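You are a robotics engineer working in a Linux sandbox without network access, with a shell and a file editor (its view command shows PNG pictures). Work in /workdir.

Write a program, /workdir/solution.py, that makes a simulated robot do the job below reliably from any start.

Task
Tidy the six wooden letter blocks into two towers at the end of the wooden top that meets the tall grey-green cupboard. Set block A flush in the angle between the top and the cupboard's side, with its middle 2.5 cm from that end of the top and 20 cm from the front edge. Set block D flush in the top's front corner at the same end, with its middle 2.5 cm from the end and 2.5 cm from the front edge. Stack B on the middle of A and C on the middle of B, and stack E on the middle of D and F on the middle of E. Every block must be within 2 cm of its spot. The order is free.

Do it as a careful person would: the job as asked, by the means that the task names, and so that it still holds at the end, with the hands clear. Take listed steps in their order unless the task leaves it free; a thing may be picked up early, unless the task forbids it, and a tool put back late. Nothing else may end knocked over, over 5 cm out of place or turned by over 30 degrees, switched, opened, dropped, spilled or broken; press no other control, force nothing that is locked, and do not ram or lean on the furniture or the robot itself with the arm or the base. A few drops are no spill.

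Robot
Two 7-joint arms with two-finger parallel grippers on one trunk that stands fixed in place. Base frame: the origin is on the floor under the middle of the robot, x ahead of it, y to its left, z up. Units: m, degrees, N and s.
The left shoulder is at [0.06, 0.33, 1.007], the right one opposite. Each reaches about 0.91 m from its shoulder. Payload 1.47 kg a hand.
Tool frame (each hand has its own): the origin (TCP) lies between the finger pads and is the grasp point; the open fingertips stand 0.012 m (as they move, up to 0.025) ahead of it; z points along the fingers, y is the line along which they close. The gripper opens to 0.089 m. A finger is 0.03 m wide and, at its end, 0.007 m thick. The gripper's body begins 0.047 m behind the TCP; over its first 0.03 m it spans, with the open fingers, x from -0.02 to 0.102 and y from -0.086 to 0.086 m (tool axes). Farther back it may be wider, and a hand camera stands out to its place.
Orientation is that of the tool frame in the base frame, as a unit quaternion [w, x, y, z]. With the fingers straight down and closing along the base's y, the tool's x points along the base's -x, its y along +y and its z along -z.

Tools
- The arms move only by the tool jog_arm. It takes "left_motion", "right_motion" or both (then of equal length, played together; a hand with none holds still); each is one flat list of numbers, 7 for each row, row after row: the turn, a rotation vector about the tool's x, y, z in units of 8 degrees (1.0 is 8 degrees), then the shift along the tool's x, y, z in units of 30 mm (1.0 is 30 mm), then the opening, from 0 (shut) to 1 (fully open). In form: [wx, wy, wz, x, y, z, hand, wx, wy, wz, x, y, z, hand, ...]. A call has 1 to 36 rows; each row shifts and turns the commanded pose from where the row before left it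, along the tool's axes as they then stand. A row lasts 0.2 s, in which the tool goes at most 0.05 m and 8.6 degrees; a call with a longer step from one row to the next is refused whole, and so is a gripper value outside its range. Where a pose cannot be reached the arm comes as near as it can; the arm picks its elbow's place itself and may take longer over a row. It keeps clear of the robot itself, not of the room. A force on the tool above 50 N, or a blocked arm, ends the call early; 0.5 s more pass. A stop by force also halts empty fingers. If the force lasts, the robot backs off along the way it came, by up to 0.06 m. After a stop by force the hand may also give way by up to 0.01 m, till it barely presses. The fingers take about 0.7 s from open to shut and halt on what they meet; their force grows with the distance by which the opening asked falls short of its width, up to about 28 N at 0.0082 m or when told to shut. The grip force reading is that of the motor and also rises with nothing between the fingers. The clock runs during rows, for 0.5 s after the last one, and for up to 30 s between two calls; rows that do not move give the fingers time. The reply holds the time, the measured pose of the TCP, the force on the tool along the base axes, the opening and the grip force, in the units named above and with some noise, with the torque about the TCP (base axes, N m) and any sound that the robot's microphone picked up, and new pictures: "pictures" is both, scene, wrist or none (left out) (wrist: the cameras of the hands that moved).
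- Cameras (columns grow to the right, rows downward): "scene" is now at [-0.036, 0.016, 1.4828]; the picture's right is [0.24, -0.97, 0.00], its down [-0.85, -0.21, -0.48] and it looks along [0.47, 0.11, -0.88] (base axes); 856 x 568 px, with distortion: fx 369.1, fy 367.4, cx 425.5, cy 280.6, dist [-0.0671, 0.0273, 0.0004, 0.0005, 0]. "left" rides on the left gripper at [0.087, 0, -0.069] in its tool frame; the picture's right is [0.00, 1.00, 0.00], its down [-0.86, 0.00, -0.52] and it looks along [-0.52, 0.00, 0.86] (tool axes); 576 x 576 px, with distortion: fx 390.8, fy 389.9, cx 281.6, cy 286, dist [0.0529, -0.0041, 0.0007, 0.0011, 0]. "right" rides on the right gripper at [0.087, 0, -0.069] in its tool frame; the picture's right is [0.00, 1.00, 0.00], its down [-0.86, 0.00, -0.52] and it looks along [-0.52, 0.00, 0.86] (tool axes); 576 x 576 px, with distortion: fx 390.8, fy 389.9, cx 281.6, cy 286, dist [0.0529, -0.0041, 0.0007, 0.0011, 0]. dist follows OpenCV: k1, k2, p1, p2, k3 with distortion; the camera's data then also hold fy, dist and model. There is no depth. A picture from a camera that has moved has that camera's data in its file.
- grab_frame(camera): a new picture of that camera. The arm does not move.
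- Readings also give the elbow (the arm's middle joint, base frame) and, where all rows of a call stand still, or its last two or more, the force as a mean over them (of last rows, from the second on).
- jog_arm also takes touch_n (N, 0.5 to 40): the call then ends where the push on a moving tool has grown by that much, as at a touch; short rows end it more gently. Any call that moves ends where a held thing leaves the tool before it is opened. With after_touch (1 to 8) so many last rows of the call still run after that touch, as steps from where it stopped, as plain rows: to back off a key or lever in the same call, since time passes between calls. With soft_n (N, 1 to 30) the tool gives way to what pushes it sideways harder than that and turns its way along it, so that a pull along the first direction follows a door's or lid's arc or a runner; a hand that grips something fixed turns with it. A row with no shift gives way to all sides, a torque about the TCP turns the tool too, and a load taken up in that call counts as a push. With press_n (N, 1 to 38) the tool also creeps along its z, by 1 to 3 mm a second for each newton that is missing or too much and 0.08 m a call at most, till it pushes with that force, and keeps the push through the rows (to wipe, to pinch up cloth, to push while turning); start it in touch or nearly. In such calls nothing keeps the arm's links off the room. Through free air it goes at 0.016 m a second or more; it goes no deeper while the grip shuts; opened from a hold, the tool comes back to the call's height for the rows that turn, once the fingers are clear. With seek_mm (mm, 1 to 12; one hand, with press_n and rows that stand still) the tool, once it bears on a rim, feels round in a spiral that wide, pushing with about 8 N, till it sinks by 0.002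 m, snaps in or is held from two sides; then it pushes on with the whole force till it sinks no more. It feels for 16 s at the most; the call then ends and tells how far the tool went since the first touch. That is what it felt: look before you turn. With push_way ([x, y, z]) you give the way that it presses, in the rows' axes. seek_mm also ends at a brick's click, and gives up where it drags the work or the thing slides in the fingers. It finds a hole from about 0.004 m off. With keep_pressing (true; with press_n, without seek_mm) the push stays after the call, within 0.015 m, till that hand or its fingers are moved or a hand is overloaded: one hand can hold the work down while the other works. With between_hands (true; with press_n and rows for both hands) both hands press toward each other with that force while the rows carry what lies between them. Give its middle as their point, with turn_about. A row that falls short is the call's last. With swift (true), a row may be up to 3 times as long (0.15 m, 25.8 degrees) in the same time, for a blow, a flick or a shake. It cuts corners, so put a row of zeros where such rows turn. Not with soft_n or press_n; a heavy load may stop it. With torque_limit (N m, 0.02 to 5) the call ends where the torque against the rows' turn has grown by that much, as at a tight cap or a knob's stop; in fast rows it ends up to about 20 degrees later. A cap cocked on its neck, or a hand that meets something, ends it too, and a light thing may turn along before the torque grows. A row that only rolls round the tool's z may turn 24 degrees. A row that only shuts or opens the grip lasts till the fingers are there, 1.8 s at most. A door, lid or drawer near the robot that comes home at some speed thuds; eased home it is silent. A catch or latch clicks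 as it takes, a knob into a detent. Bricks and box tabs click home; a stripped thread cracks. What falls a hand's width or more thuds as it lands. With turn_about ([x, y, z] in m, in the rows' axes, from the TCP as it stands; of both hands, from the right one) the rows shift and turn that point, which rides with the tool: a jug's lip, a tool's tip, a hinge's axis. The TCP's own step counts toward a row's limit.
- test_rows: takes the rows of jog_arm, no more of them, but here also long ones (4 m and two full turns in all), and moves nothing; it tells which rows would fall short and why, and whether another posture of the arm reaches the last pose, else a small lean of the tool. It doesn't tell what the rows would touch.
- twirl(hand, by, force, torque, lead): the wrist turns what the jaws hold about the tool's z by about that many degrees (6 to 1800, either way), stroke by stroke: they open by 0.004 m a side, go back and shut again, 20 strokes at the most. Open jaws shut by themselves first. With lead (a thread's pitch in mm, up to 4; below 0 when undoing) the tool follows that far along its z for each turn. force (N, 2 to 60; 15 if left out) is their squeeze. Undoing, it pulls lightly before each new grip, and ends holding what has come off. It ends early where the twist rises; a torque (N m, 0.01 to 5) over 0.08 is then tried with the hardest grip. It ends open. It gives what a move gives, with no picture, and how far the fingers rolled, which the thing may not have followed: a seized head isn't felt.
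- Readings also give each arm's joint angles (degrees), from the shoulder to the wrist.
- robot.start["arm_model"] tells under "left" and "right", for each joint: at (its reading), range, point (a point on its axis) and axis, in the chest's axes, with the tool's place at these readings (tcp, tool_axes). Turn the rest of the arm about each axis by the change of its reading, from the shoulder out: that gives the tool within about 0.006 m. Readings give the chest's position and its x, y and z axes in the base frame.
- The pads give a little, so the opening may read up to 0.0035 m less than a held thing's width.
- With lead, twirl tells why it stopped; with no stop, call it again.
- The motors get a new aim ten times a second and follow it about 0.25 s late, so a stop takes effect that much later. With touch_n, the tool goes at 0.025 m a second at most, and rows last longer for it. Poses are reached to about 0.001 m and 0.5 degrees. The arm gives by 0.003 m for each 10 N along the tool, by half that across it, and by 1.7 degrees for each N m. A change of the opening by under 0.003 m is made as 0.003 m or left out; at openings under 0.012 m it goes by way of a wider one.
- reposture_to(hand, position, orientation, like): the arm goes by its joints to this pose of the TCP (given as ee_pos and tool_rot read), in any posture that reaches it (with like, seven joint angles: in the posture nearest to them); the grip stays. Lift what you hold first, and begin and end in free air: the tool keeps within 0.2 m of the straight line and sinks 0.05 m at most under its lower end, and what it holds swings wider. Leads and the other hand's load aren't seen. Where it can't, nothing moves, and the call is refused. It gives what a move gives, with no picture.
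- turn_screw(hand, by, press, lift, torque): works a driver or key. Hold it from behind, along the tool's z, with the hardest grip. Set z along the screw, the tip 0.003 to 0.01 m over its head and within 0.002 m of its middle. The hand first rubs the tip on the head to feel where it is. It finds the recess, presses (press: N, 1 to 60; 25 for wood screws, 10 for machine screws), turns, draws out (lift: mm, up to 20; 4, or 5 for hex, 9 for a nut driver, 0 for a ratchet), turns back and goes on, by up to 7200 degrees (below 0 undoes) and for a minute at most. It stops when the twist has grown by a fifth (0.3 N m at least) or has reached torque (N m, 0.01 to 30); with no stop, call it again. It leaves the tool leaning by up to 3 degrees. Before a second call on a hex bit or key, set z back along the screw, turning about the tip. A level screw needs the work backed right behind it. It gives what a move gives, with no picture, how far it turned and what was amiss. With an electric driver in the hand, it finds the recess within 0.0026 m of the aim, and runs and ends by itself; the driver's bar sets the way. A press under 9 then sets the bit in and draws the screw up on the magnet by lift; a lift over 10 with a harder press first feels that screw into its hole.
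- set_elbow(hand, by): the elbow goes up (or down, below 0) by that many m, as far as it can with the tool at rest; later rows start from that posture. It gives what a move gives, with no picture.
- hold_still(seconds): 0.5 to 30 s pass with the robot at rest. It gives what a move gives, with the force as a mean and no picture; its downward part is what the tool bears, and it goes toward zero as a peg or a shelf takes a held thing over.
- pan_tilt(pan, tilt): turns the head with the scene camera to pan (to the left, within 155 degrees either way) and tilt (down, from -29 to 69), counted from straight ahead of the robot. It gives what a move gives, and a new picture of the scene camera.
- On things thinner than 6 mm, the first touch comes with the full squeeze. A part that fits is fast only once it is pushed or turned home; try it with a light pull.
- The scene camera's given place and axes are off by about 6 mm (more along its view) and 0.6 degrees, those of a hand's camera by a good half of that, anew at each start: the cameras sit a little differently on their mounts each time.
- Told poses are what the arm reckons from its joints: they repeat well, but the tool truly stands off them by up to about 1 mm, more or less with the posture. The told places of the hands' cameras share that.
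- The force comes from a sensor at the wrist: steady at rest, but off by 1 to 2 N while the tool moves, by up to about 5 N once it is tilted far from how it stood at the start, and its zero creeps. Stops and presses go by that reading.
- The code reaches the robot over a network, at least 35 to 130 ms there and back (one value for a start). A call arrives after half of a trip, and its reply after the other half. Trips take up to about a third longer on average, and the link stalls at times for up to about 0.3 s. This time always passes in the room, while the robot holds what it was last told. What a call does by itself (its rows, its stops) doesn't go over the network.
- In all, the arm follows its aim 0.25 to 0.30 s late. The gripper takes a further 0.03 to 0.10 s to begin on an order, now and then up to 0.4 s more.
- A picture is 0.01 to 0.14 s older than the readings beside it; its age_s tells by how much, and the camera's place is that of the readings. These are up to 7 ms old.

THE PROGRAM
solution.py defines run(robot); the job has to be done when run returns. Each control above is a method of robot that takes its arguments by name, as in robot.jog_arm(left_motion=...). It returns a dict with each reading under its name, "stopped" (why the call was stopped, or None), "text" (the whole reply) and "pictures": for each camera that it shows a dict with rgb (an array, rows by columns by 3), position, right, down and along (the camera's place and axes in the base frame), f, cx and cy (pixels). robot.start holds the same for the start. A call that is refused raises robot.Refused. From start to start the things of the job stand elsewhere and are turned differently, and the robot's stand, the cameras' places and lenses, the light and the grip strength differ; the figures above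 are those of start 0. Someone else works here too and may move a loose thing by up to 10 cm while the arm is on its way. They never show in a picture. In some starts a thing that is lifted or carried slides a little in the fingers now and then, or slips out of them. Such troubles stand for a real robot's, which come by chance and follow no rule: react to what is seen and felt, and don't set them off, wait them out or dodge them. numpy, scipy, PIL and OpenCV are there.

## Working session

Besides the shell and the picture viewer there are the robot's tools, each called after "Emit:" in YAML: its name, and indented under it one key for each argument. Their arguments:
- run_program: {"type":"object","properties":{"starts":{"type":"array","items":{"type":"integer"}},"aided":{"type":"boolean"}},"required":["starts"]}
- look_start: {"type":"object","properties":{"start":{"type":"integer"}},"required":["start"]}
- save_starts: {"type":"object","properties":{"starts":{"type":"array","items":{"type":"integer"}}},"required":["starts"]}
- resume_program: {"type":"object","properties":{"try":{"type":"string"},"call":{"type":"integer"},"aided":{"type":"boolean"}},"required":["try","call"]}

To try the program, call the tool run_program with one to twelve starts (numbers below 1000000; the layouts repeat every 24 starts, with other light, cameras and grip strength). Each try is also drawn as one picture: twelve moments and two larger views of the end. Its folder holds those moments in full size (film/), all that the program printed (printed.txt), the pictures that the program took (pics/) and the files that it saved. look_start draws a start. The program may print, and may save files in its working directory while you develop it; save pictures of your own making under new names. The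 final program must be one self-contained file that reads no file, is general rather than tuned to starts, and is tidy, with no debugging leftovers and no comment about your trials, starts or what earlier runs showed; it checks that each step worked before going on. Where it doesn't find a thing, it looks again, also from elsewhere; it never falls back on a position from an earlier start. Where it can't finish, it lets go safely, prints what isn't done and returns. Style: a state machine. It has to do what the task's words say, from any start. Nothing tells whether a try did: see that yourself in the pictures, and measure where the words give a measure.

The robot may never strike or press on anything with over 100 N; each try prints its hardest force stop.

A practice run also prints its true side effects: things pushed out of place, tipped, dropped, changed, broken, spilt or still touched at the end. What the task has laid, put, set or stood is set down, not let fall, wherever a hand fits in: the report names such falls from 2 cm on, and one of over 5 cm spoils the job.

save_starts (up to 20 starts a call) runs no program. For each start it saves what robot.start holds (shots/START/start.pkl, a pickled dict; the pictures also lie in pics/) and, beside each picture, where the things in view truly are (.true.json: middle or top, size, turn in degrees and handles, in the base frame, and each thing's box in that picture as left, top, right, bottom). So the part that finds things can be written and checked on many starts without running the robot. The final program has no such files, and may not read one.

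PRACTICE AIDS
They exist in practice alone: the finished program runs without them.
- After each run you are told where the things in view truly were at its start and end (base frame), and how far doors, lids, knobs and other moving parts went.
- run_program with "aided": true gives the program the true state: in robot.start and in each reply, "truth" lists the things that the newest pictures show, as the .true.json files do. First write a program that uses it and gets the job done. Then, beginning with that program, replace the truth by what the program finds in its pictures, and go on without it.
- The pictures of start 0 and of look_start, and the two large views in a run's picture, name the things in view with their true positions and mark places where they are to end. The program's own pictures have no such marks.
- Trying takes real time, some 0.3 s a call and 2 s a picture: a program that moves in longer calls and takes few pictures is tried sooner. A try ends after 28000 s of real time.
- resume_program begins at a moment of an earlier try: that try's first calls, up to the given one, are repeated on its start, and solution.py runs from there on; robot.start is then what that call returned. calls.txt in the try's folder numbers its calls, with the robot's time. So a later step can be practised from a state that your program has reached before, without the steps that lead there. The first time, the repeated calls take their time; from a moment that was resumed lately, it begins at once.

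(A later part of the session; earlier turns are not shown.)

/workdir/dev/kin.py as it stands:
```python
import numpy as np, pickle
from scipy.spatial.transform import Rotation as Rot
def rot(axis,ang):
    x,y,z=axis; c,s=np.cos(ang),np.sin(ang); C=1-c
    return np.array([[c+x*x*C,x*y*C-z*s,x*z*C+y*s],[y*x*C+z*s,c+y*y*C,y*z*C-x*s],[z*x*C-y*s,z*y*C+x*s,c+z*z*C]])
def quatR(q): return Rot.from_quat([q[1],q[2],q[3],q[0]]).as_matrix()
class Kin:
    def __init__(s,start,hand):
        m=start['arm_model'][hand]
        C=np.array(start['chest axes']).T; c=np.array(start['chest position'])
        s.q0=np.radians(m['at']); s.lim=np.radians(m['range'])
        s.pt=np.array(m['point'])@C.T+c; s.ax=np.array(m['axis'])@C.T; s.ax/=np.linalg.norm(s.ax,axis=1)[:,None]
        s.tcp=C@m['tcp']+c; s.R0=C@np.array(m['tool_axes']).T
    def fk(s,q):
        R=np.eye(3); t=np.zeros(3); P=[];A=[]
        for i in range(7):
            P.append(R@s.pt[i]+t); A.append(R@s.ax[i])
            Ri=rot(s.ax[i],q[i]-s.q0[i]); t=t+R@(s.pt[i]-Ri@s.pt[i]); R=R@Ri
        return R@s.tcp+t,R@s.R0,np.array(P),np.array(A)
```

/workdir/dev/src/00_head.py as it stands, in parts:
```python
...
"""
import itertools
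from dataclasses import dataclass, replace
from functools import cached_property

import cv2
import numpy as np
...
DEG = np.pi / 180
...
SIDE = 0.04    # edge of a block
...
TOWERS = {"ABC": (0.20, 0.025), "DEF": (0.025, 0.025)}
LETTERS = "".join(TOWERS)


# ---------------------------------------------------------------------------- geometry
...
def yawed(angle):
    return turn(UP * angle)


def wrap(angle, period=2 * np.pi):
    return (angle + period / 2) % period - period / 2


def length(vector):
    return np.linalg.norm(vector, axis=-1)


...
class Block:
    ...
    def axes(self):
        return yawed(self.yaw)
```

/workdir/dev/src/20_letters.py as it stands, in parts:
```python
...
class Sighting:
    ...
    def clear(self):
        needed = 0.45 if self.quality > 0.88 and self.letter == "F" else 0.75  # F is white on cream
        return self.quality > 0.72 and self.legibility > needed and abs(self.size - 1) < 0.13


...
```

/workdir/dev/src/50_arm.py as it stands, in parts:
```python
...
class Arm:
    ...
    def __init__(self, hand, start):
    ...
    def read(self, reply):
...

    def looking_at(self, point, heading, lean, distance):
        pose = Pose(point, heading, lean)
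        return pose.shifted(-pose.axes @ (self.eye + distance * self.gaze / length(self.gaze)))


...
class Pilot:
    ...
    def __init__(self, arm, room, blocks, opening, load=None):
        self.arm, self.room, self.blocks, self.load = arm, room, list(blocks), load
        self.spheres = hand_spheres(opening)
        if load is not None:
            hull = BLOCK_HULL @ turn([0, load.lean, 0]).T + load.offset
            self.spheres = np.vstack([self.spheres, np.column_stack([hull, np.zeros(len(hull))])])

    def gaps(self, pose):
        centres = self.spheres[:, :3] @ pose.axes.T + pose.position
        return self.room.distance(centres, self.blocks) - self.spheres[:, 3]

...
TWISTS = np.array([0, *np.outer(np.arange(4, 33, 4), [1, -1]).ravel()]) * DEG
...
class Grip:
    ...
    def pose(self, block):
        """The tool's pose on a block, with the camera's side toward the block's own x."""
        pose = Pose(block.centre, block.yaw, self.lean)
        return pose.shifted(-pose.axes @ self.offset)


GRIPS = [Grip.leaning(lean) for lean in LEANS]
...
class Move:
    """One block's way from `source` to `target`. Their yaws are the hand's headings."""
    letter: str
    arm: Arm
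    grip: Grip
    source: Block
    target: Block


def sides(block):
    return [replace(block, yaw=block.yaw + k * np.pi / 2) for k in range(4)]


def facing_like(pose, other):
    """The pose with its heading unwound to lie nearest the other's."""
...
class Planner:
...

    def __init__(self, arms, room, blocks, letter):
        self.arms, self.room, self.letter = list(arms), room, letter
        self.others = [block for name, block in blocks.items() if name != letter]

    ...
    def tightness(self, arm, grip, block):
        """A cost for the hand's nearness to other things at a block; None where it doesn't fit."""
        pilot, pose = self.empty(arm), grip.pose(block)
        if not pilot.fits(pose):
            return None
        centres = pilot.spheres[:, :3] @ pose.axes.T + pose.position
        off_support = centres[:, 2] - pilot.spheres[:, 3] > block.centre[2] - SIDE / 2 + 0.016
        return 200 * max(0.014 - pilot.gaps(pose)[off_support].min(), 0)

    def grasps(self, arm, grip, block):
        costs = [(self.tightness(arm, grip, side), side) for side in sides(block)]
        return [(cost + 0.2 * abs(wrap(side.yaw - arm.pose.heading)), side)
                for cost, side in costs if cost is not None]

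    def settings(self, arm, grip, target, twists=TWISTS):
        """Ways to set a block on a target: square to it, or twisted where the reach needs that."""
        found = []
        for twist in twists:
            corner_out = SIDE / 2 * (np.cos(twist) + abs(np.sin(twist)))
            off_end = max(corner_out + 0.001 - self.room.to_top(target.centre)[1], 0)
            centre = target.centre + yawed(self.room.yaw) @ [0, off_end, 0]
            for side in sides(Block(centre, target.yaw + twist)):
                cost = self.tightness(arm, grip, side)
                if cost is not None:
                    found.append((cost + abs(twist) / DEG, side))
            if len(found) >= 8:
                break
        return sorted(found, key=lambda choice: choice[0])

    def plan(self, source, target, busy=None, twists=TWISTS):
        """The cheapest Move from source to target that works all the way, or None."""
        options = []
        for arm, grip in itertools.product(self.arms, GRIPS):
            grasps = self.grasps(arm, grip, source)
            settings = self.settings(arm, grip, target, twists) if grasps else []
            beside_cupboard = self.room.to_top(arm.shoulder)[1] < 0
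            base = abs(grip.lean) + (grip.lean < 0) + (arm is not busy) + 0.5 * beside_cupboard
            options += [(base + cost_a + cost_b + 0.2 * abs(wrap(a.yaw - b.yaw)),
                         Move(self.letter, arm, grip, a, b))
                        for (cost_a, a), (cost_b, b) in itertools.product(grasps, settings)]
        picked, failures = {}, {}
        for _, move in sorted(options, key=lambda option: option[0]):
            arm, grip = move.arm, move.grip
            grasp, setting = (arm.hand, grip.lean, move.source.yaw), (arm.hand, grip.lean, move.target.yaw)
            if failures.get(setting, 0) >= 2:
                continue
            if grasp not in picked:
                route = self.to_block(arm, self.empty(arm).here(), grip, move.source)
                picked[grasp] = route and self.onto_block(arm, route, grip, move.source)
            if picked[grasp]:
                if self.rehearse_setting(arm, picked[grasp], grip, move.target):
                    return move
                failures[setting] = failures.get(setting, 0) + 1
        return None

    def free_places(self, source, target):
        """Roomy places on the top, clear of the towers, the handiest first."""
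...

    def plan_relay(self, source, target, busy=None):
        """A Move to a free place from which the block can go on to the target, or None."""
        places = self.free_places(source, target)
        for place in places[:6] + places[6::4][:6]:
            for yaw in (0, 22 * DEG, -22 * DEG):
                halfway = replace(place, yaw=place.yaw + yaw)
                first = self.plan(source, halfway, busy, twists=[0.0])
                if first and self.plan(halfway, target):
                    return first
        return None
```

```bash
cd /workdir && cat dev/src/60_hands.py dev/e3.py dev/wrap.py dev/t6.py dev/t5.py dev/mont.py dev/build.sh
```

```text
# ---------------------------------------------------------------------------- the robot

class Body:
    """The robot's controls, with the arms' state kept up to date."""

    def __init__(self, robot):
        self.robot = robot
        self.arms = {hand: Arm(hand, robot.start) for hand in HANDS}
        self.openings = {hand: arm.width for hand, arm in self.arms.items()}
        self.mounts = {camera: np.zeros(6) for camera in (*HANDS, "scene")}

    def view(self, camera, reply=None):
        reply = reply or self.robot.grab_frame(camera=camera)
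        return View(camera, reply["pictures"][camera], self.mounts[camera])

    def view_from_head(self, pan, tilt):
        self.robot.pan_tilt(pan=pan, tilt=tilt)
        return self.view("scene")

    def drive(self, arm, poses, opening=None, **guard):
        """Move through the poses and come to rest. Returns whether the hand got to the last."""
        if opening is not None:
            self.openings[arm.hand] = opening
        hand = min(self.openings[arm.hand] / FULL_OPENING, 1.0)
        goal = poses[-1] if poses else arm.pose
        rows, position, axes = [], arm.pose.position, arm.axes
        for pose in [*poses, goal, goal]:
            spin = turn_of(axes.T @ pose.axes) / ROW_TURN
            parts = int(np.ceil(length(spin) / 1.05)) or 1
            for _ in range(parts):
                shift = axes.T @ (pose.position - position) / ROW_SHIFT
                rows.append([*spin / parts, *shift / parts, hand])
                axes = axes @ turn(spin / parts * ROW_TURN)
            position = pose.position
        for batch in np.array_split(rows, int(np.ceil(len(rows) / MAX_ROWS))):
            reply = self.robot.jog_arm(**{f"{arm.hand}_motion": batch.ravel().tolist()}, **guard)
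            for each in self.arms.values():
                each.read(reply)
            if reply["stopped"]:
                return False
        return (length(arm.pose.position - goal.position) < 0.004
                and length(turn_of(arm.axes.T @ goal.axes)) < 2 * DEG)


def run(robot):
    b=Body(robot); pairs=[]
    for h,a in b.arms.items():
        first=b.view(h,robot.start); b.drive(a,between(a.pose,a.pose.shifted(np.array([-0.07,0,0])))); pairs.append((first,b.view(h)))
    height=find_height(pairs); print('height',height)
    def park(a): return Pose(np.array([a.shoulder[0]+0.22,a.shoulder[1]+np.sign(a.shoulder[1])*0.12,height+0.22]),a.pose.heading)
    for h,a in b.arms.items():
        d=park(a).position-a.shoulder; e=a.pose.position-a.shoulder
        goal=replace(park(a),heading=a.pose.heading+wrap(np.arctan2(d[1],d[0])-np.arctan2(e[1],e[0])))
        print(h,b.drive(a,between(a.pose,goal)),np.degrees(a.joints).round())
    sv=b.view_from_head(0,48); room=find_corner(sv,height); print('corner',room.corner,room.yaw/DEG)
    mid=room.to_base([0.15,0.33,SIDE]); views=[]; rec=[]
    for h in ('right','left'):
        a=b.arms[h]; home=a.pose
        for k in range(4):
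            tgt=mid if (h,k)!=('right',2) else room.to_base([0.08,0.12,0])
            d=a.shoulder-tgt; back=np.arctan2(d[1],d[0]); d=d*[1,1,0]/length(d[:2])
            off=(45+90*k)*DEG*(1 if h=='left' else -1)
            pil=Pilot(a,room,[],FULL_OPENING); r=None
            for sh in np.arange(0,0.3,0.03):
                p=a.looking_at(tgt+d*sh,back+off,28*DEG*np.cos(off),0.27)
                p=p.at_height(max(p.position[2],room.height+0.17))
                r=pil.travel(pil.here(),p)
                if r: break
            if not r: print('no view',h,k); continue
            ok=b.drive(a,r.poses,FULL_OPENING); v=b.view(h); views.append(v); seen=find_panels(v,room.height+SIDE,mid,0.3); rec+=[(v,s) for s in seen]
            print(h,k,round(sh,2),len(r.poses),ok,(a.pose.position-p.position)*1000,np.degrees(a.joints).round(),np.degrees(a.joints-r.joints).round(),''.join(s.letter for s in seen))
        pil=Pilot(a,room,[],FULL_OPENING)
        e=a.pose.position-a.shoulder; d=home.position-a.shoulder
        r=pil.travel(pil.here(),replace(home,heading=a.pose.heading+wrap(np.arctan2(d[1],d[0])-np.arctan2(e[1],e[0]))))
        print('park',r and b.drive(a,r.poses),np.degrees(a.joints).round())
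    hh,err=calibrate(rec,{h:b.mounts[h] for h in HANDS},room.height); print(hh,err,b.mounts)
    room.corner[2]=hh; room=fit_edges(views,room); print(room and (room.corner,room.yaw/DEG))

# ---- practice-only logging wrapper
import pickle, re, time
np.set_printoptions(precision=4, suppress=True, linewidth=200)
class Logged:
    def __init__(s, robot):
        s.r = robot; s.start = robot.start; s.Refused = robot.Refused; s.log = [('start', {}, robot.start, None)]; s.tag = None; s.n = 0
    def __getattr__(s, name):
        def call(**kw):
            r = getattr(s.r, name)(**kw); s.n += 1
            s.log.append((name, kw, r, s.tag() if s.tag else None))
            extra = [l for l in r['text'].split('\n') if l and not re.match(r'(clock|left_|right_|chest|head pan|(left|right) joints allow|taken|truth|picture)', l)]
            if extra and name != 'grab_frame': print('   [%d %s t=%s]' % (s.n, name, r.get('clock')), ' | '.join(e[:110] for e in extra if not (e.startswith('stopped') and 'as much as was asked' in e)))
            return r
        return call
_run = run
def run(robot):
    global LOG
    LOG = Logged(robot)
    try: _run(LOG)
    finally:
        pickle.dump(LOG.log, open('log.pkl', 'wb')); print('cpu', round(time.process_time()))
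import sys,pickle,time,json; sys.path.insert(0,'dev')
from sol import *
from vis0 import blocks
def mkroom(st):
    B=blocks(st); dx=B[3][0][0]-0.43
    t=json.load(open(f'shots/{st}/pics/000_scene.true.json'))['things']
    dy=[x['centre'][1] for x in t if x['name']=='used nappy'] or [0.4]; dy=dy[0]-0.4
    room=Room([.354+dx,-.175+dy,.85],0.0); room.cupboard_front=0.10
    cells=lattice(*[np.arange(l,h+CELL/2,CELL) for l,h in zip(MAP_LOW,MAP_HIGH)])+[.354,-.175,0]
    solid=np.zeros(cells.shape[:3],bool)
    for lo,hi in (((.655,-.015,0),(1,.235,.12)),((.42,.355,0),(.5,.445,.07)),((.535,.34,0),(1,1,.13)),((.39,.52,0),(.52,.64,.05))):
        solid|=((cells>=lo)&(cells<=hi)).all(-1)
    room.gaps=ndimage.distance_transform_edt(~solid)*CELL-CELL/2
    return room,{l:Block(c,y*DEG) for l,(c,y) in zip(LETTERS,B)}
def setarm(a,r): a.pose=replace(r.end,heading=wrap(r.end.heading)); a.joints=r.joints; a.axes=r.end.axes
def park(a,room,j7):
    sg=1 if a.hand=='left' else -1
    az=np.arctan2(.12*sg,.2); q=np.radians([-sg*az/DEG,-48,0,137,0,90,j7]); p,R,_,_=a.chain(q)
    a.joints=q; a.axes=R; a.pose=Pose(p,np.arctan2(R[0,1],-R[1,1]),np.arctan2(-R[2,0],-R[2,2]))
def solve(st,rng=None):
    s=pickle.load(open(f'shots/{st}/start.pkl','rb')); arms={h:Arm(h,s) for h in HANDS}
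    room,B=mkroom(st); out=[]; busy=None
    for a in arms.values(): park(a,room,110)
    t=time.time()
    for l in LETTERS:
        if rng is not None and rng.random()<.5:
            for _ in range(100):
                d=rng.uniform(.03,.1); an=rng.uniform(0,7); c=B[l].centre+[d*np.cos(an),d*np.sin(an),0]; lo=room.to_top(c)
                if lo[0]>.03 and room.clutter_distance(lo[None])[0]>.032 and all(length(c-b.centre)>.058 for k,b in B.items() if k!=l): B[l]=Block(c,rng.uniform(0,7)); break
        for it in range(3):
            tgt=Block(room.spot(l),room.yaw); P=Planner(arms.values(),room,B,l)
            m=P.plan(B[l],tgt,busy); direct=bool(m)
            m=m or P.plan_relay(B[l],tgt,busy)
            if not m: out.append(l+':FAIL'); B[l]=tgt; break
            a=m.arm
            if busy is not None and busy is not a: park(busy,room,busy.joints[6]/DEG)
            busy=a
            r=P.to_block(a,P.empty(a).here(),m.grip,m.source); n=len(r.poses); r=P.onto_block(a,r,m.grip,m.source); n+=len(P.to_target(a,r,m.grip,m.target).poses); r=P.rehearse_setting(a,r,m.grip,m.target); setarm(a,r)
            out.append('%s%s:%s l%d h%d n%d'%(l,'' if direct else '*',a.hand[0],round(m.grip.lean/DEG),round(wrap(m.target.yaw)/DEG),n)); B[l]=m.target
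            if direct: break
    print(st,room.corner[:2].round(2),'%.0fs'%(time.time()-t),' | '.join(out),np.degrees(busy.joints[:3]).round(),flush=True)
if __name__=='__main__':
    seed=int(sys.argv[1])
    for st in map(int,sys.argv[2:]): solve(st,np.random.default_rng(seed*100+st) if seed else None)
import sys,pickle; sys.path.insert(0,'dev')
from sol import *; from mont import mont
from vis0 import blocks
ims=[]
for st,cor in ((0,(.354,-.175)),(3,(.554,-.275)),(20,(.354,-.175))):
    log=pickle.load(open(f'runs/006_start{st}/log.pkl','rb'))
    M={c:np.zeros(6) for c in(*HANDS,'scene')}
    V=[View(k['camera'],r['pictures'][k['camera']],M[k['camera']]) for n,k,r,_ in log if n=='grab_frame']
    r0=find_corner(V[2],.85); print('front',find_cupboard_front(V[2],r0)+r0.corner[0]-cor[0])
    room=Room([*cor,.85],0); B=[Block(c,y*DEG) for c,y in blocks(st)]
    rec=[(v,s) for v in V[3:] for s in find_panels(v,.89,room.to_base([.15,.33,0]),.3)]
    h,e=calibrate(rec,{c:M[c] for c in HANDS},.85)
    g=room.to_base(flat_grid(np.arange(.56,-.02,-.002),np.arange(.9,0,-.002),0))
    ims.append(V[2].sample(g)[...,::-1].astype(np.uint8))
    v=V[-1]; ims.append(cv2.applyColorMap(np.clip(v.sample(g,v.warmth)*200+50,0,255).astype(np.uint8),cv2.COLORMAP_JET)*(v.sample(g,v.usable)>.5)[...,None].astype(np.uint8))
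    for vs in (V[2:],):
        gaps=map_clutter(vs,room,B); hm=(gaps<0).sum(2)
        ims.append(cv2.resize(cv2.applyColorMap((hm[::-1,::-1]*18).astype(np.uint8),cv2.COLORMAP_JET),None,fx=5,fy=5,interpolation=0))
cv2.imwrite('dev/m1.png',mont(ims,3))
import sys, cv2, numpy as np
def mont(files, cols, scale=1.0, labels=None):
    ims=[]
    for i,f in enumerate(files):
        im=cv2.imread(f) if isinstance(f,str) else f
        im=cv2.resize(im,None,fx=scale,fy=scale,interpolation=cv2.INTER_AREA if scale<1 else cv2.INTER_CUBIC)
        if labels: cv2.putText(im,str(labels[i]),(5,20),0,0.6,(0,0,255),2)
        ims.append(im)
    h=max(i.shape[0] for i in ims); w=max(i.shape[1] for i in ims)
    rows=(len(ims)+cols-1)//cols
    out=np.zeros((rows*h,cols*w,3),np.uint8)
    for k,im in enumerate(ims):
        out[k//cols*h:k//cols*h+im.shape[0],k%cols*w:k%cols*w+im.shape[1]]=im
    return out
#!/bin/bash
cd /workdir; cat dev/src/*.py > dev/sol.py
```

View /workdir/start0/pics/000_scene.png

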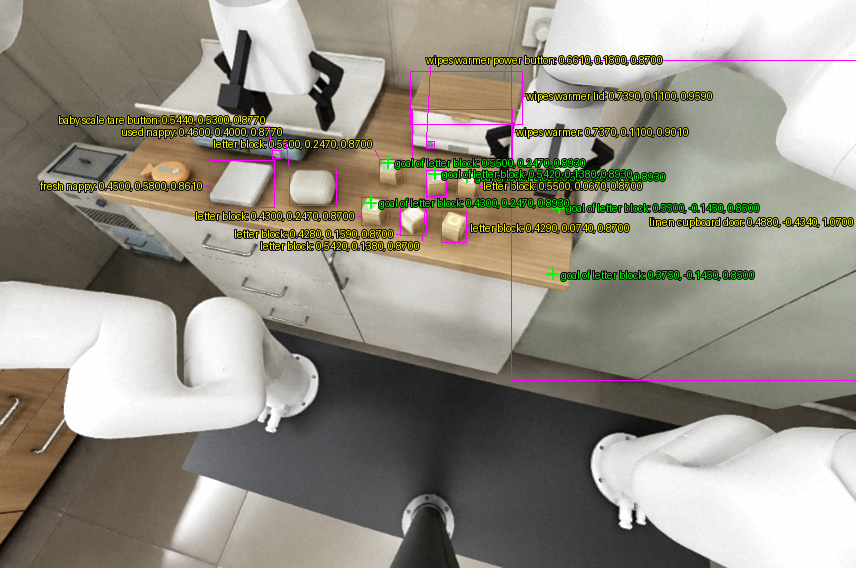

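```bash
cd /workdir && bash dev/build.sh && OMP_NUM_THREADS=1 python3 dev/t5.py
```

```text
front 0.11400000000000038
front 0.08400000000000052
front 0.10800000000000037
```

View /workdir/dev/m1.png

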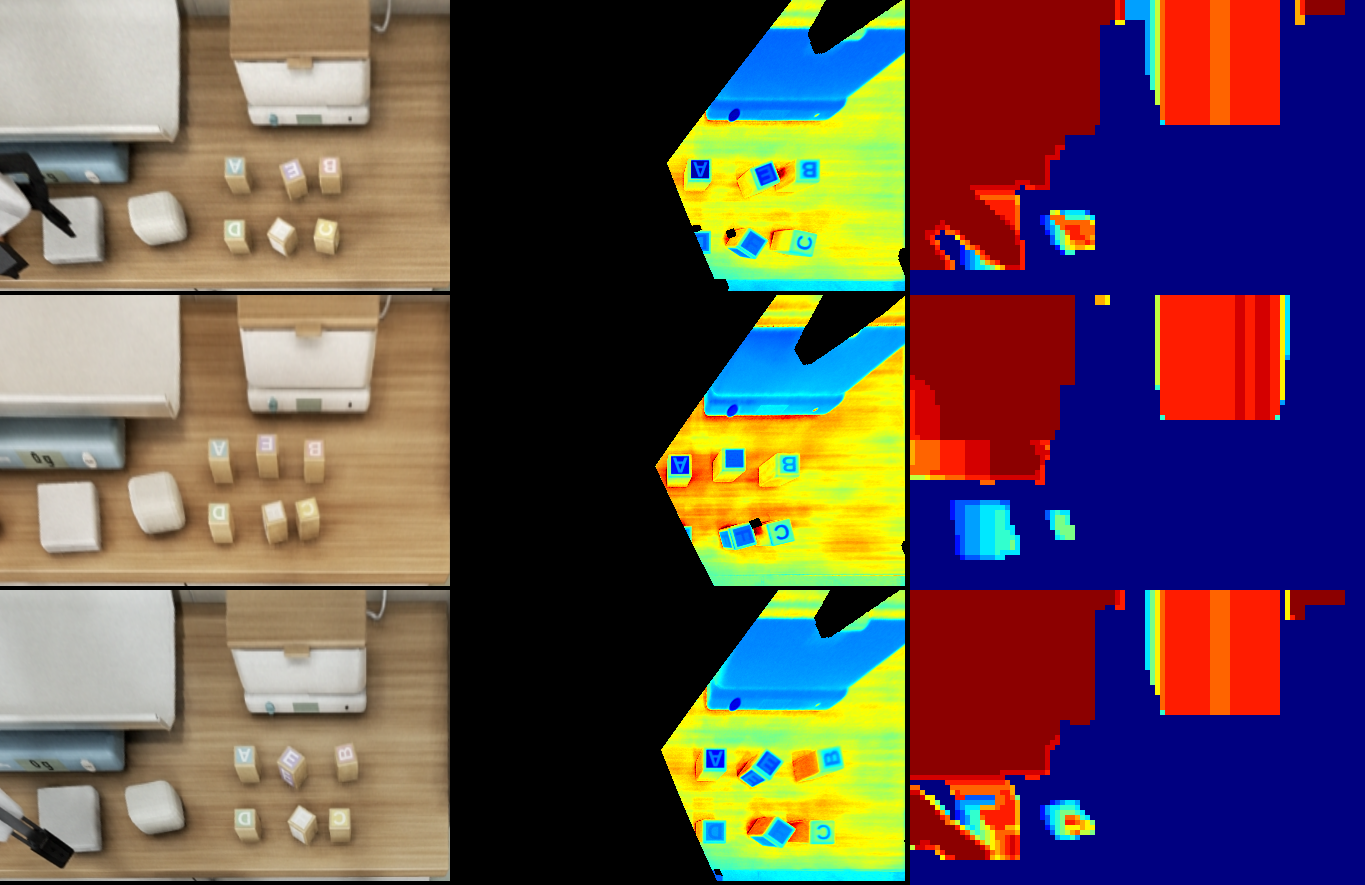

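```bash
cd /workdir && cat dev/vis0.py && OMP_NUM_THREADS=1 python3 - <<'E'
import pickle,numpy as np
np.set_printoptions(precision=3,suppress=True,linewidth=200)
for i in range(0,24):
    s=pickle.load(open(f'shots/{i}/start.pkl','rb'))
    print(i,np.array(s['left_ee_pos']),np.array(s['right_ee_pos']),np.array(s['left_joint angles']).round(),np.array(s['right_joint angles']).round())
print(np.array(s['arm_model']['left']['range']))
E
```

```text
import sys,json; sys.path.insert(0,'dev')
from kin import *; from mont import *
def project(c,P):
    d=P-c['position']; z=d@c['along']; x=d@c['right']/z; y=d@c['down']/z
    k1,k2,p1,p2,k3=c['dist']; r2=x*x+y*y; g=1+r2*(k1+r2*(k2+r2*k3))
    return np.stack([c['f']*(x*g+2*p1*x*y+p2*(r2+2*x*x))+c['cx'],c['fy']*(y*g+p1*(r2+2*y*y)+2*p2*x*y)+c['cy']],-1),z
def blocks(i):
    t=json.load(open(f'shots/{i}/pics/000_scene.true.json'))['things']
    return [(np.array(x['centre']),x['yaw']) for x in t if x['name']=='letter block']
if __name__=='__main__':
    ims=[]
    for i in (0,1,4,5,7,12,13,15,16,18,20,21):
        s=pickle.load(open(f'shots/{i}/start.pkl','rb'))
        for ctr,yaw in blocks(i):
            best=None
            for h in('left','right'):
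                c=s['pictures'][h]; px,z=project(c,ctr+[0,0,.02])
                ok=20<px[0]<556 and 20<px[1]<(345 if abs(px[0]-288)>120 else 500)
                if best is None or (ok and (not best[2] or z<best[1])): best=(c,z,ok)
            u,v=np.meshgrid(np.arange(-32,32,.5)/1000,np.arange(-32,32,.5)/1000)
            a=np.radians(yaw); ex=np.array([np.cos(a),np.sin(a),0]); ey=np.array([np.sin(a),-np.cos(a),0])
            px,z=project(best[0],ctr+[0,0,.02]+u[...,None]*ex+v[...,None]*ey)
            ims.append(cv2.remap(best[0]['rgb'][...,::-1],px[...,0].astype('f'),px[...,1].astype('f'),cv2.INTER_CUBIC))
    cv2.imwrite('dev/m1.png',mont(ims,12))
0 [0.352 0.3   1.159] [ 0.388 -0.051  1.074] [  58.  -41.  -30.  113.  -19.  103. -150.] [  36.   -9.    4.  110.    1.   80. -140.]
1 [0.425 0.317 1.066] [ 0.381 -0.089  1.143] [  47.  -28.  -35.  122.  -16.   82. -163.] [  44.  -13.   -6.  102.   -1.   92. -142.]
2 [0.364 0.147 1.128] [ 0.366 -0.139  1.156] [  48.  -23.  -13.  112.   -5.   90. -144.] [  61.  -22.  -22.  106.   -8.   95. -140.]
3 [0.359 0.157 1.087] [ 0.37  -0.13   1.164] [  63.  -29.  -25.  122.  -12.   85. -138.] [  58.  -20.  -19.  103.   -6.   96. -141.]
4 [0.354 0.297 1.103] [ 0.391 -0.008  1.138] [  62.  -46.  -34.  124.  -24.   96. -145.] [  39.   -2.    5.   90.    0.   91. -136.]
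5 [0.313 0.235 1.146] [ 0.462 -0.04   1.127] [  76.  -47.  -29.  118.  -22.  104. -130.] [  25.    5.   12.   84.   -1.   90. -143.]
6 [0.351 0.174 1.171] [ 0.381 -0.091  1.085] [  54.  -26.  -18.  107.   -8.   98. -143.] [  45.  -15.   -7.  113.   -2.   82. -142.]
7 [0.399 0.234 1.117] [ 0.384 -0.075  1.176] [  75.  -35.  -40.  114.  -22.   94. -141.] [  36.   -9.    2.   92.    0.   97. -142.]
8 [0.351 0.174 1.126] [ 0.372 -0.123  1.109] [  63.  -31.  -24.  116.  -12.   92. -138.] [  59.  -21.  -20.  113.   -7.   87. -140.]
9 [0.262 0.676 1.159] [ 0.386 -0.067  1.117] [-48. -13. -10.  98.  -2.  94. 122.] [  36.  -11.    2.  104.    0.   87. -142.]
10 [0.324 0.631 1.151] [ 0.382 -0.087  1.161] [-19. -14. -24. 100.  -6.  93. 137.] [  41.  -12.   -3.   97.   -1.   94. -143.]
11 [0.328 0.628 1.121] [ 0.38  -0.096  1.131] [-44. -14.  -3. 106.  -1.  88. 133.] [  42.  -15.   -5.  105.   -1.   90. -142.]
12 [0.347 0.306 1.104] [ 0.319 -0.03   1.155] [-55. -50.  34. 125.  26.  99. 153.] [  40.  -14.    7.  100.    2.   93. -132.]
13 [0.359 0.291 1.097] [ 0.386 -0.064  1.092] [  70.  -49.  -37.  124.  -28.   98. -140.] [  36.  -11.    3.  108.    1.   83. -141.]
14 [0.289 0.658 1.142] [ 0.383 -0.083  1.143] [-42. -14. -11. 102.  -2.  91. 127.] [  44.  -12.   -5.  100.   -1.   92. -141.]
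15 [0.33  0.21  1.143] [ 0.378 -0.101  1.167] [  67.  -39.  -26.  117.  -16.   99. -136.] [  46.  -14.   -8.   98.   -2.   95. -142.]
16 [0.327 0.216 1.163] [ 0.383 -0.08   1.115] [  68.  -39.  -26.  113.  -16.  102. -136.] [  42.  -13.   -4.  106.   -1.   86. -142.]
17 [0.335 0.204 1.133] [ 0.385 -0.069  1.135] [  73.  -40.  -30.  118.  -19.   98. -133.] [  38.  -10.    1.  100.    0.   90. -141.]
18 [0.323 0.221 1.153] [ 0.366 -0.138  1.077] [  63.  -39.  -24.  116.  -15.  100. -138.] [  60.  -25.  -22.  121.   -9.   82. -139.]
19 [0.335 0.622 1.095] [ 0.368 -0.133  1.141] [-46. -15.  -0. 111.   0.  83. 133.] [  58.  -21.  -20.  108.   -7.   92. -140.]
20 [0.298 0.652 1.112] [ 0.383 -0.081  1.159] [-32. -15. -18. 108.  -5.  86. 131.] [  39.  -11.   -1.   97.   -0.   94. -142.]
21 [0.457 0.457 1.082] [0.391 0.016 1.11 ] [-34. -12.  14. 111.   3.  81. 160.] [  41.    1.    5.   92.   -0.   87. -134.]
22 [0.319 0.635 1.073] [ 0.378 -0.102  1.139] [-41. -15.  -8. 115.  -2.  80. 132.] [  52.  -16.  -13.  104.   -4.   91. -141.]
23 [0.319 0.635 1.171] [ 0.368 -0.133  1.091] [-52. -12.   2.  96.   0.  96. 130.] [  57.  -23.  -19.  118.   -8.   84. -140.]
[[-175.  175.]
 [-116.  118.]
 [-175.  175.]
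 [  -3.  181.]
 [-175.  175.]
 [ -95.  178.]
 [-175.  175.]]
```

```bash
cd /workdir && python3 - <<'E'
import re
p='dev/src/00_head.py'; s=open(p).read()
s=s.replace("import itertools\nfrom dataclasses import dataclass, replace\n","import itertools\nfrom collections import Counter\nfrom dataclasses import dataclass, replace\nfrom enum import Enum, auto\n")
s=s.replace('''LETTERS = "".join(TOWERS)
''','''LETTERS = "".join(TOWERS)
SUPPORTS = {upper: lower for tower in TOWERS for lower, upper in zip(tower, tower[1:])}
''')
s=s.replace('''def wrap(angle''','''def bearing(vector):
    return np.arctan2(vector[1], vector[0])


def wrap(angle''')
s=s.replace('''        return yawed(self.yaw)

''','''        return yawed(self.yaw)

    @property
    def top(self):
        return self.centre[2] + SIDE / 2

    def apart(self, other):
        """The level distance between two blocks' middles."""
        return length((self.centre - other.centre)[:2])

    def above(self, other):
        return self.top > other.top + SIDE / 2 and self.apart(other) < SIDE

    def differs(self, other):
        return (length(self.centre - other.centre) > 0.006
                or abs(wrap(self.yaw - other.yaw, np.pi / 2)) > 5 * DEG)

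''')
open(p,'w').write(s)
p='dev/src/20_letters.py'; s=open(p).read()
s=s.replace("abs(self.size - 1) < 0.13","abs(self.size - 1) < 0.065")
open(p,'w').write(s)
p='dev/src/50_arm.py'; s=open(p).read()
s=s.replace('''    def looking_at(self''','''    def roll(self, point, heading):
        """How far the wrist is rolled from the middle of its range, where the camera's side
        faces away from the shoulder."""
        return wrap(heading - bearing(point - self.shoulder))

    def looking_at(self''')
s=s.replace('''    source: Block
    target: Block

''','''    source: Block
    target: Block

    def like(self, other):
        return ((self.letter, self.arm, self.grip.lean) == (other.letter, other.arm, other.grip.lean)
                and abs(wrap(self.source.yaw - other.source.yaw)) < 20 * DEG
                and not self.source.differs(other.source))

''')
s=s.replace('''    def __init__(self, arms, room, blocks, letter):
        self.arms, self.room, self.letter = list(arms), room, letter
''','''    def __init__(self, arms, room, blocks, letter, failed=()):
        self.arms, self.room, self.letter, self.failed = list(arms), room, letter, failed
''')
s=s.replace('''        return 200 * max(0.014 - pilot.gaps(pose)[off_support].min(), 0)''','''        return 200 * max(0.012 - pilot.gaps(pose)[off_support].min(), 0)''')
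s=s.replace('''        return [(cost + 0.2 * abs(wrap(side.yaw - arm.pose.heading)), side)
                for cost, side in costs if cost is not None]''','''        return [(cost, side) for cost, side in costs if cost is not None]''')
s=s.replace('''            base = abs(grip.lean) + (grip.lean < 0) + (arm is not busy) + 0.5 * beside_cupboard
            options += [(base + cost_a + cost_b + 0.2 * abs(wrap(a.yaw - b.yaw)),
                         Move(self.letter, arm, grip, a, b))
                        for (cost_a, a), (cost_b, b) in itertools.product(grasps, settings)]
''','''            base = 2 * abs(grip.lean) + (grip.lean < 0) + (arm is not busy) + 0.5 * beside_cupboard
            for (cost_a, a), (cost_b, b) in itertools.product(grasps, settings):
                spin = abs(arm.roll(a.centre, a.yaw) - arm.roll(b.centre, b.yaw))
                options.append((base + cost_a + cost_b + 0.4 * spin, Move(self.letter, arm, grip, a, b)))
''')
s=s.replace('''            if failures.get(setting, 0) >= 2:
                continue''','''            if failures[setting] >= 2 or any(map(move.like, self.failed)):
                continue''')
s=s.replace("picked, failures = {}, {}","picked, failures = {}, Counter()").replace("failures[setting] = failures.get(setting, 0) + 1","failures[setting] += 1")
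s=s.replace("def settings(self, arm, grip, target, twists=TWISTS):","def settings(self, arm, grip, target, twists):")
s=s.replace("def plan(self, source, target, busy=None, twists=TWISTS):","def plan(self, source, target, twists, busy=None):")
i=s.index("    def plan_relay(")
s=s[:i]+'''    def plan_aside(self, source, target, busy, goes_on=lambda halfway: True):
        """A Move to a free place on the way to the target, or None."""
        places = self.free_places(source, target)
        for place in places[:6] + places[6::4][:6]:
            for yaw in (0, 22 * DEG, -22 * DEG):
                halfway = replace(place, yaw=place.yaw + yaw)
                move = self.plan(source, halfway, [0.0], busy)
                if move and goes_on(halfway):
                    return move
        return None

    def plan_toward(self, source, target, busy):
        """A Move to the target, or else to a place from which the block can go on to it; as
        square to the target as the arms' reach allows. Or None."""
        for most in (0, 8, 16, 32):
            twists = TWISTS[np.abs(TWISTS) <= most * DEG + 1e-6]
            if any(self.settings(arm, grip, target, twists) for arm in self.arms for grip in GRIPS):
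                move = self.plan(source, target, twists, busy) or self.plan_aside(
                    source, target, busy, lambda halfway: self.plan(halfway, target, twists))
                if move:
                    return move
        return None
'''
open(p,'w').write(s)
p='dev/t6.py'; s=open(p).read()
s=s.replace("""m=P.plan(B[l],tgt,busy); direct=bool(m)
            m=m or P.plan_relay(B[l],tgt,busy)""","""m=P.plan_toward(B[l],tgt,busy); direct=m and m.target.apart(tgt)<.02""")
open(p,'w').write(s)
E
bash dev/build.sh; export OMP_NUM_THREADS=1; (python3 dev/t6.py 0 0 1 2 3 4 5 6 7 8 9 10 11 > dev/o1.txt 2>&1 & python3 dev/t6.py 0 12 13 14 15 16 17 18 19 20 21 22 23 > dev/o2.txt 2>&1; wait); cat dev/o1.txt dev/o2.txt
```

```text
0 [ 0.35 -0.18] 2s A*:l l0 h-90 n48 | A:l l26 h90 n54 | B:l l33 h90 n21 | C:l l26 h90 n26 | D:l l0 h-180 n55 | E:l l0 h-180 n29 | F:l l0 h-180 n31 [36. 22. 26.]
1 [ 0.4  -0.18] 2s A:l l26 h90 n85 | B:l l40 h90 n93 | C:l l40 h90 n28 | D:l l0 h-180 n61 | E:l l0 h-180 n31 | F:l l0 h-180 n33 [31. 30. 32.]
2 [ 0.45 -0.28] 8s A*:l l13 h-180 n60 | A:r l33 h90 n62 | B:r l26 h90 n69 | C:r l40 h90 n24 | D:r l13 h-180 n33 | E:r l13 h-180 n29 | F:r l0 h-180 n29 [ 19. -10.  -8.]
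3 [ 0.55 -0.28] 17s A*:l l-38 h-22 n39 | A:r l33 h106 n54 | B*:r l-26 h0 n35 | B:r l40 h106 n48 | C:r l40 h110 n78 | D:r l33 h-180 n35 | E:r l-38 h0 n45 | F:r l13 h-180 n45 [ 58.  -2. -48.]
4 [ 0.35 -0.18] 2s A:l l26 h90 n67 | B:l l40 h90 n93 | C:l l40 h90 n32 | D:l l0 h-180 n46 | E:l l0 h-180 n33 | F:l l0 h-180 n35 [ 68.  21. -15.]
5 [ 0.4  -0.18] 1s A:l l26 h90 n80 | B:l l26 h90 n24 | C:l l40 h90 n34 | D:l l0 h-180 n61 | E:l l0 h-180 n33 | F:l l0 h-180 n35 [33. 30. 29.]
6 [ 0.4  -0.23] 2s A*:l l0 h-90 n48 | A:l l40 h90 n79 | B:l l40 h90 n20 | C:l l40 h90 n26 | D:l l0 h-180 n70 | E:l l0 h-180 n31 | F:l l0 h-180 n33 [48. 41. 15.]
7 [ 0.4  -0.23] 1s A:l l26 h90 n81 | B:l l33 h90 n93 | C:l l40 h90 n32 | D:l l0 h-180 n61 | E:l l0 h-180 n33 | F:l l0 h-180 n35 [39. 44. 35.]
8 [ 0.45 -0.28] 5s A*:l l13 h-180 n60 | A:r l33 h90 n62 | B:r l33 h90 n78 | C:r l26 h90 n26 | D:r l13 h-180 n35 | E:r l13 h-180 n31 | F:r l0 h-180 n31 [ 12. -10.  -1.]
9 [ 0.4  -0.18] 2s A:l l26 h90 n81 | B:l l40 h90 n93 | C:l l40 h90 n32 | D:l l0 h-180 n63 | E:l l0 h-180 n33 | F:l l0 h-180 n37 [33. 30. 29.]
10 [ 0.4  -0.23] 1s A:l l26 h90 n79 | B:l l40 h90 n21 | C:l l26 h90 n25 | D:l l0 h-180 n69 | E:l l0 h-180 n29 | F:l l0 h-180 n31 [43. 42. 26.]
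11 [ 0.4  -0.23] 2s A*:l l0 h-180 n60 | A:l l26 h90 n64 | B:l l26 h90 n18 | C:l l26 h90 n24 | D:l l0 h-180 n68 | E:l l0 h-180 n27 | F:l l0 h-180 n29 [57. 40. -3.]
12 [ 0.35 -0.18] 1s A:l l26 h90 n66 | B:l l26 h90 n22 | C:l l40 h90 n32 | D:l l0 h-180 n46 | E:l l0 h-180 n31 | F:l l0 h-180 n33 [53. 20.  5.]
13 [ 0.35 -0.18] 1s A:l l26 h90 n66 | B:l l40 h90 n105 | C:l l40 h90 n32 | D:l l0 h-180 n45 | E:l l0 h-180 n31 | F:l l0 h-180 n33 [62. 20. -7.]
14 [ 0.35 -0.18] 1s A:l l26 h90 n81 | B:l l40 h90 n21 | C:l l40 h90 n26 | D:l l0 h-180 n70 | E:l l0 h-180 n29 | F:l l0 h-180 n29 [41. 21. 20.]
15 [ 0.35 -0.23] 2s A*:l l13 h-180 n50 | A:l l40 h90 n70 | B:l l40 h90 n22 | C:l l40 h90 n28 | D:l l0 h-180 n46 | E:l l0 h-180 n31 | F:l l0 h-180 n33 [27. 42. 57.]
16 [ 0.35 -0.23] 1s A:l l26 h90 n81 | B:l l26 h90 n20 | C:l l40 h90 n32 | D:l l0 h-180 n45 | E:l l0 h-180 n29 | F:l l0 h-180 n31 [-91. -39. 128.]
17 [ 0.5  -0.23] 33s A*:l l-26 h0 n37 | A:r l26 h90 n62 | B:r l26 h94 n90 | C:r l40 h102 n35 | D:l l13 h-180 n58 | E:l l13 h90 n71 | F:l l13 h90 n32 [ 56.  40. -20.]
18 [ 0.4  -0.23] 1s A*:l l0 h-90 n49 | A:l l40 h90 n53 | B:l l40 h90 n20 | C:l l33 h90 n32 | D:l l0 h-180 n70 | E:l l0 h-180 n29 | F:l l0 h-180 n31 [56. 40. -2.]
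19 [ 0.5  -0.23] 43s A*:l l13 h-180 n60 | A:r l26 h90 n62 | B*:r l13 h-180 n19 | B:r l26 h94 n18 | C:r l40 h102 n29 | D:r l26 h-180 n32 | E:l l13 h90 n52 | F:l l13 h90 n28 [-109.  -50.  120.]
20 [ 0.35 -0.18] 2s A:l l26 h90 n81 | B:l l26 h90 n94 | C:l l40 h90 n24 | D:l l0 h-180 n69 | E:l l0 h-180 n27 | F:l l0 h-180 n29 [39. 21. 23.]
21 [ 0.4  -0.12] 2s A:l l26 h90 n81 | B:l l40 h90 n93 | C:l l40 h90 n34 | D:l l0 h-180 n46 | E:l l0 h-180 n31 | F:l l0 h-180 n35 [ 6. 28. 59.]
22 [ 0.4  -0.23] 3s A*:l l13 h-180 n50 | A:l l26 h90 n65 | B:l l33 h90 n105 | C:l l26 h90 n24 | D:l l0 h-180 n69 | E:l l0 h-180 n29 | F:l l0 h-180 n31 [38. 44. 37.]
23 [ 0.5  -0.18] 16s A*:l l-26 h0 n36 | A:l l40 h98 n112 | B:l l40 h98 n18 | C:l l40 h102 n22 | D:l l0 h-180 n69 | E:l l13 h90 n79 | F:l l0 h-180 n53 [22. 51. 64.]
```

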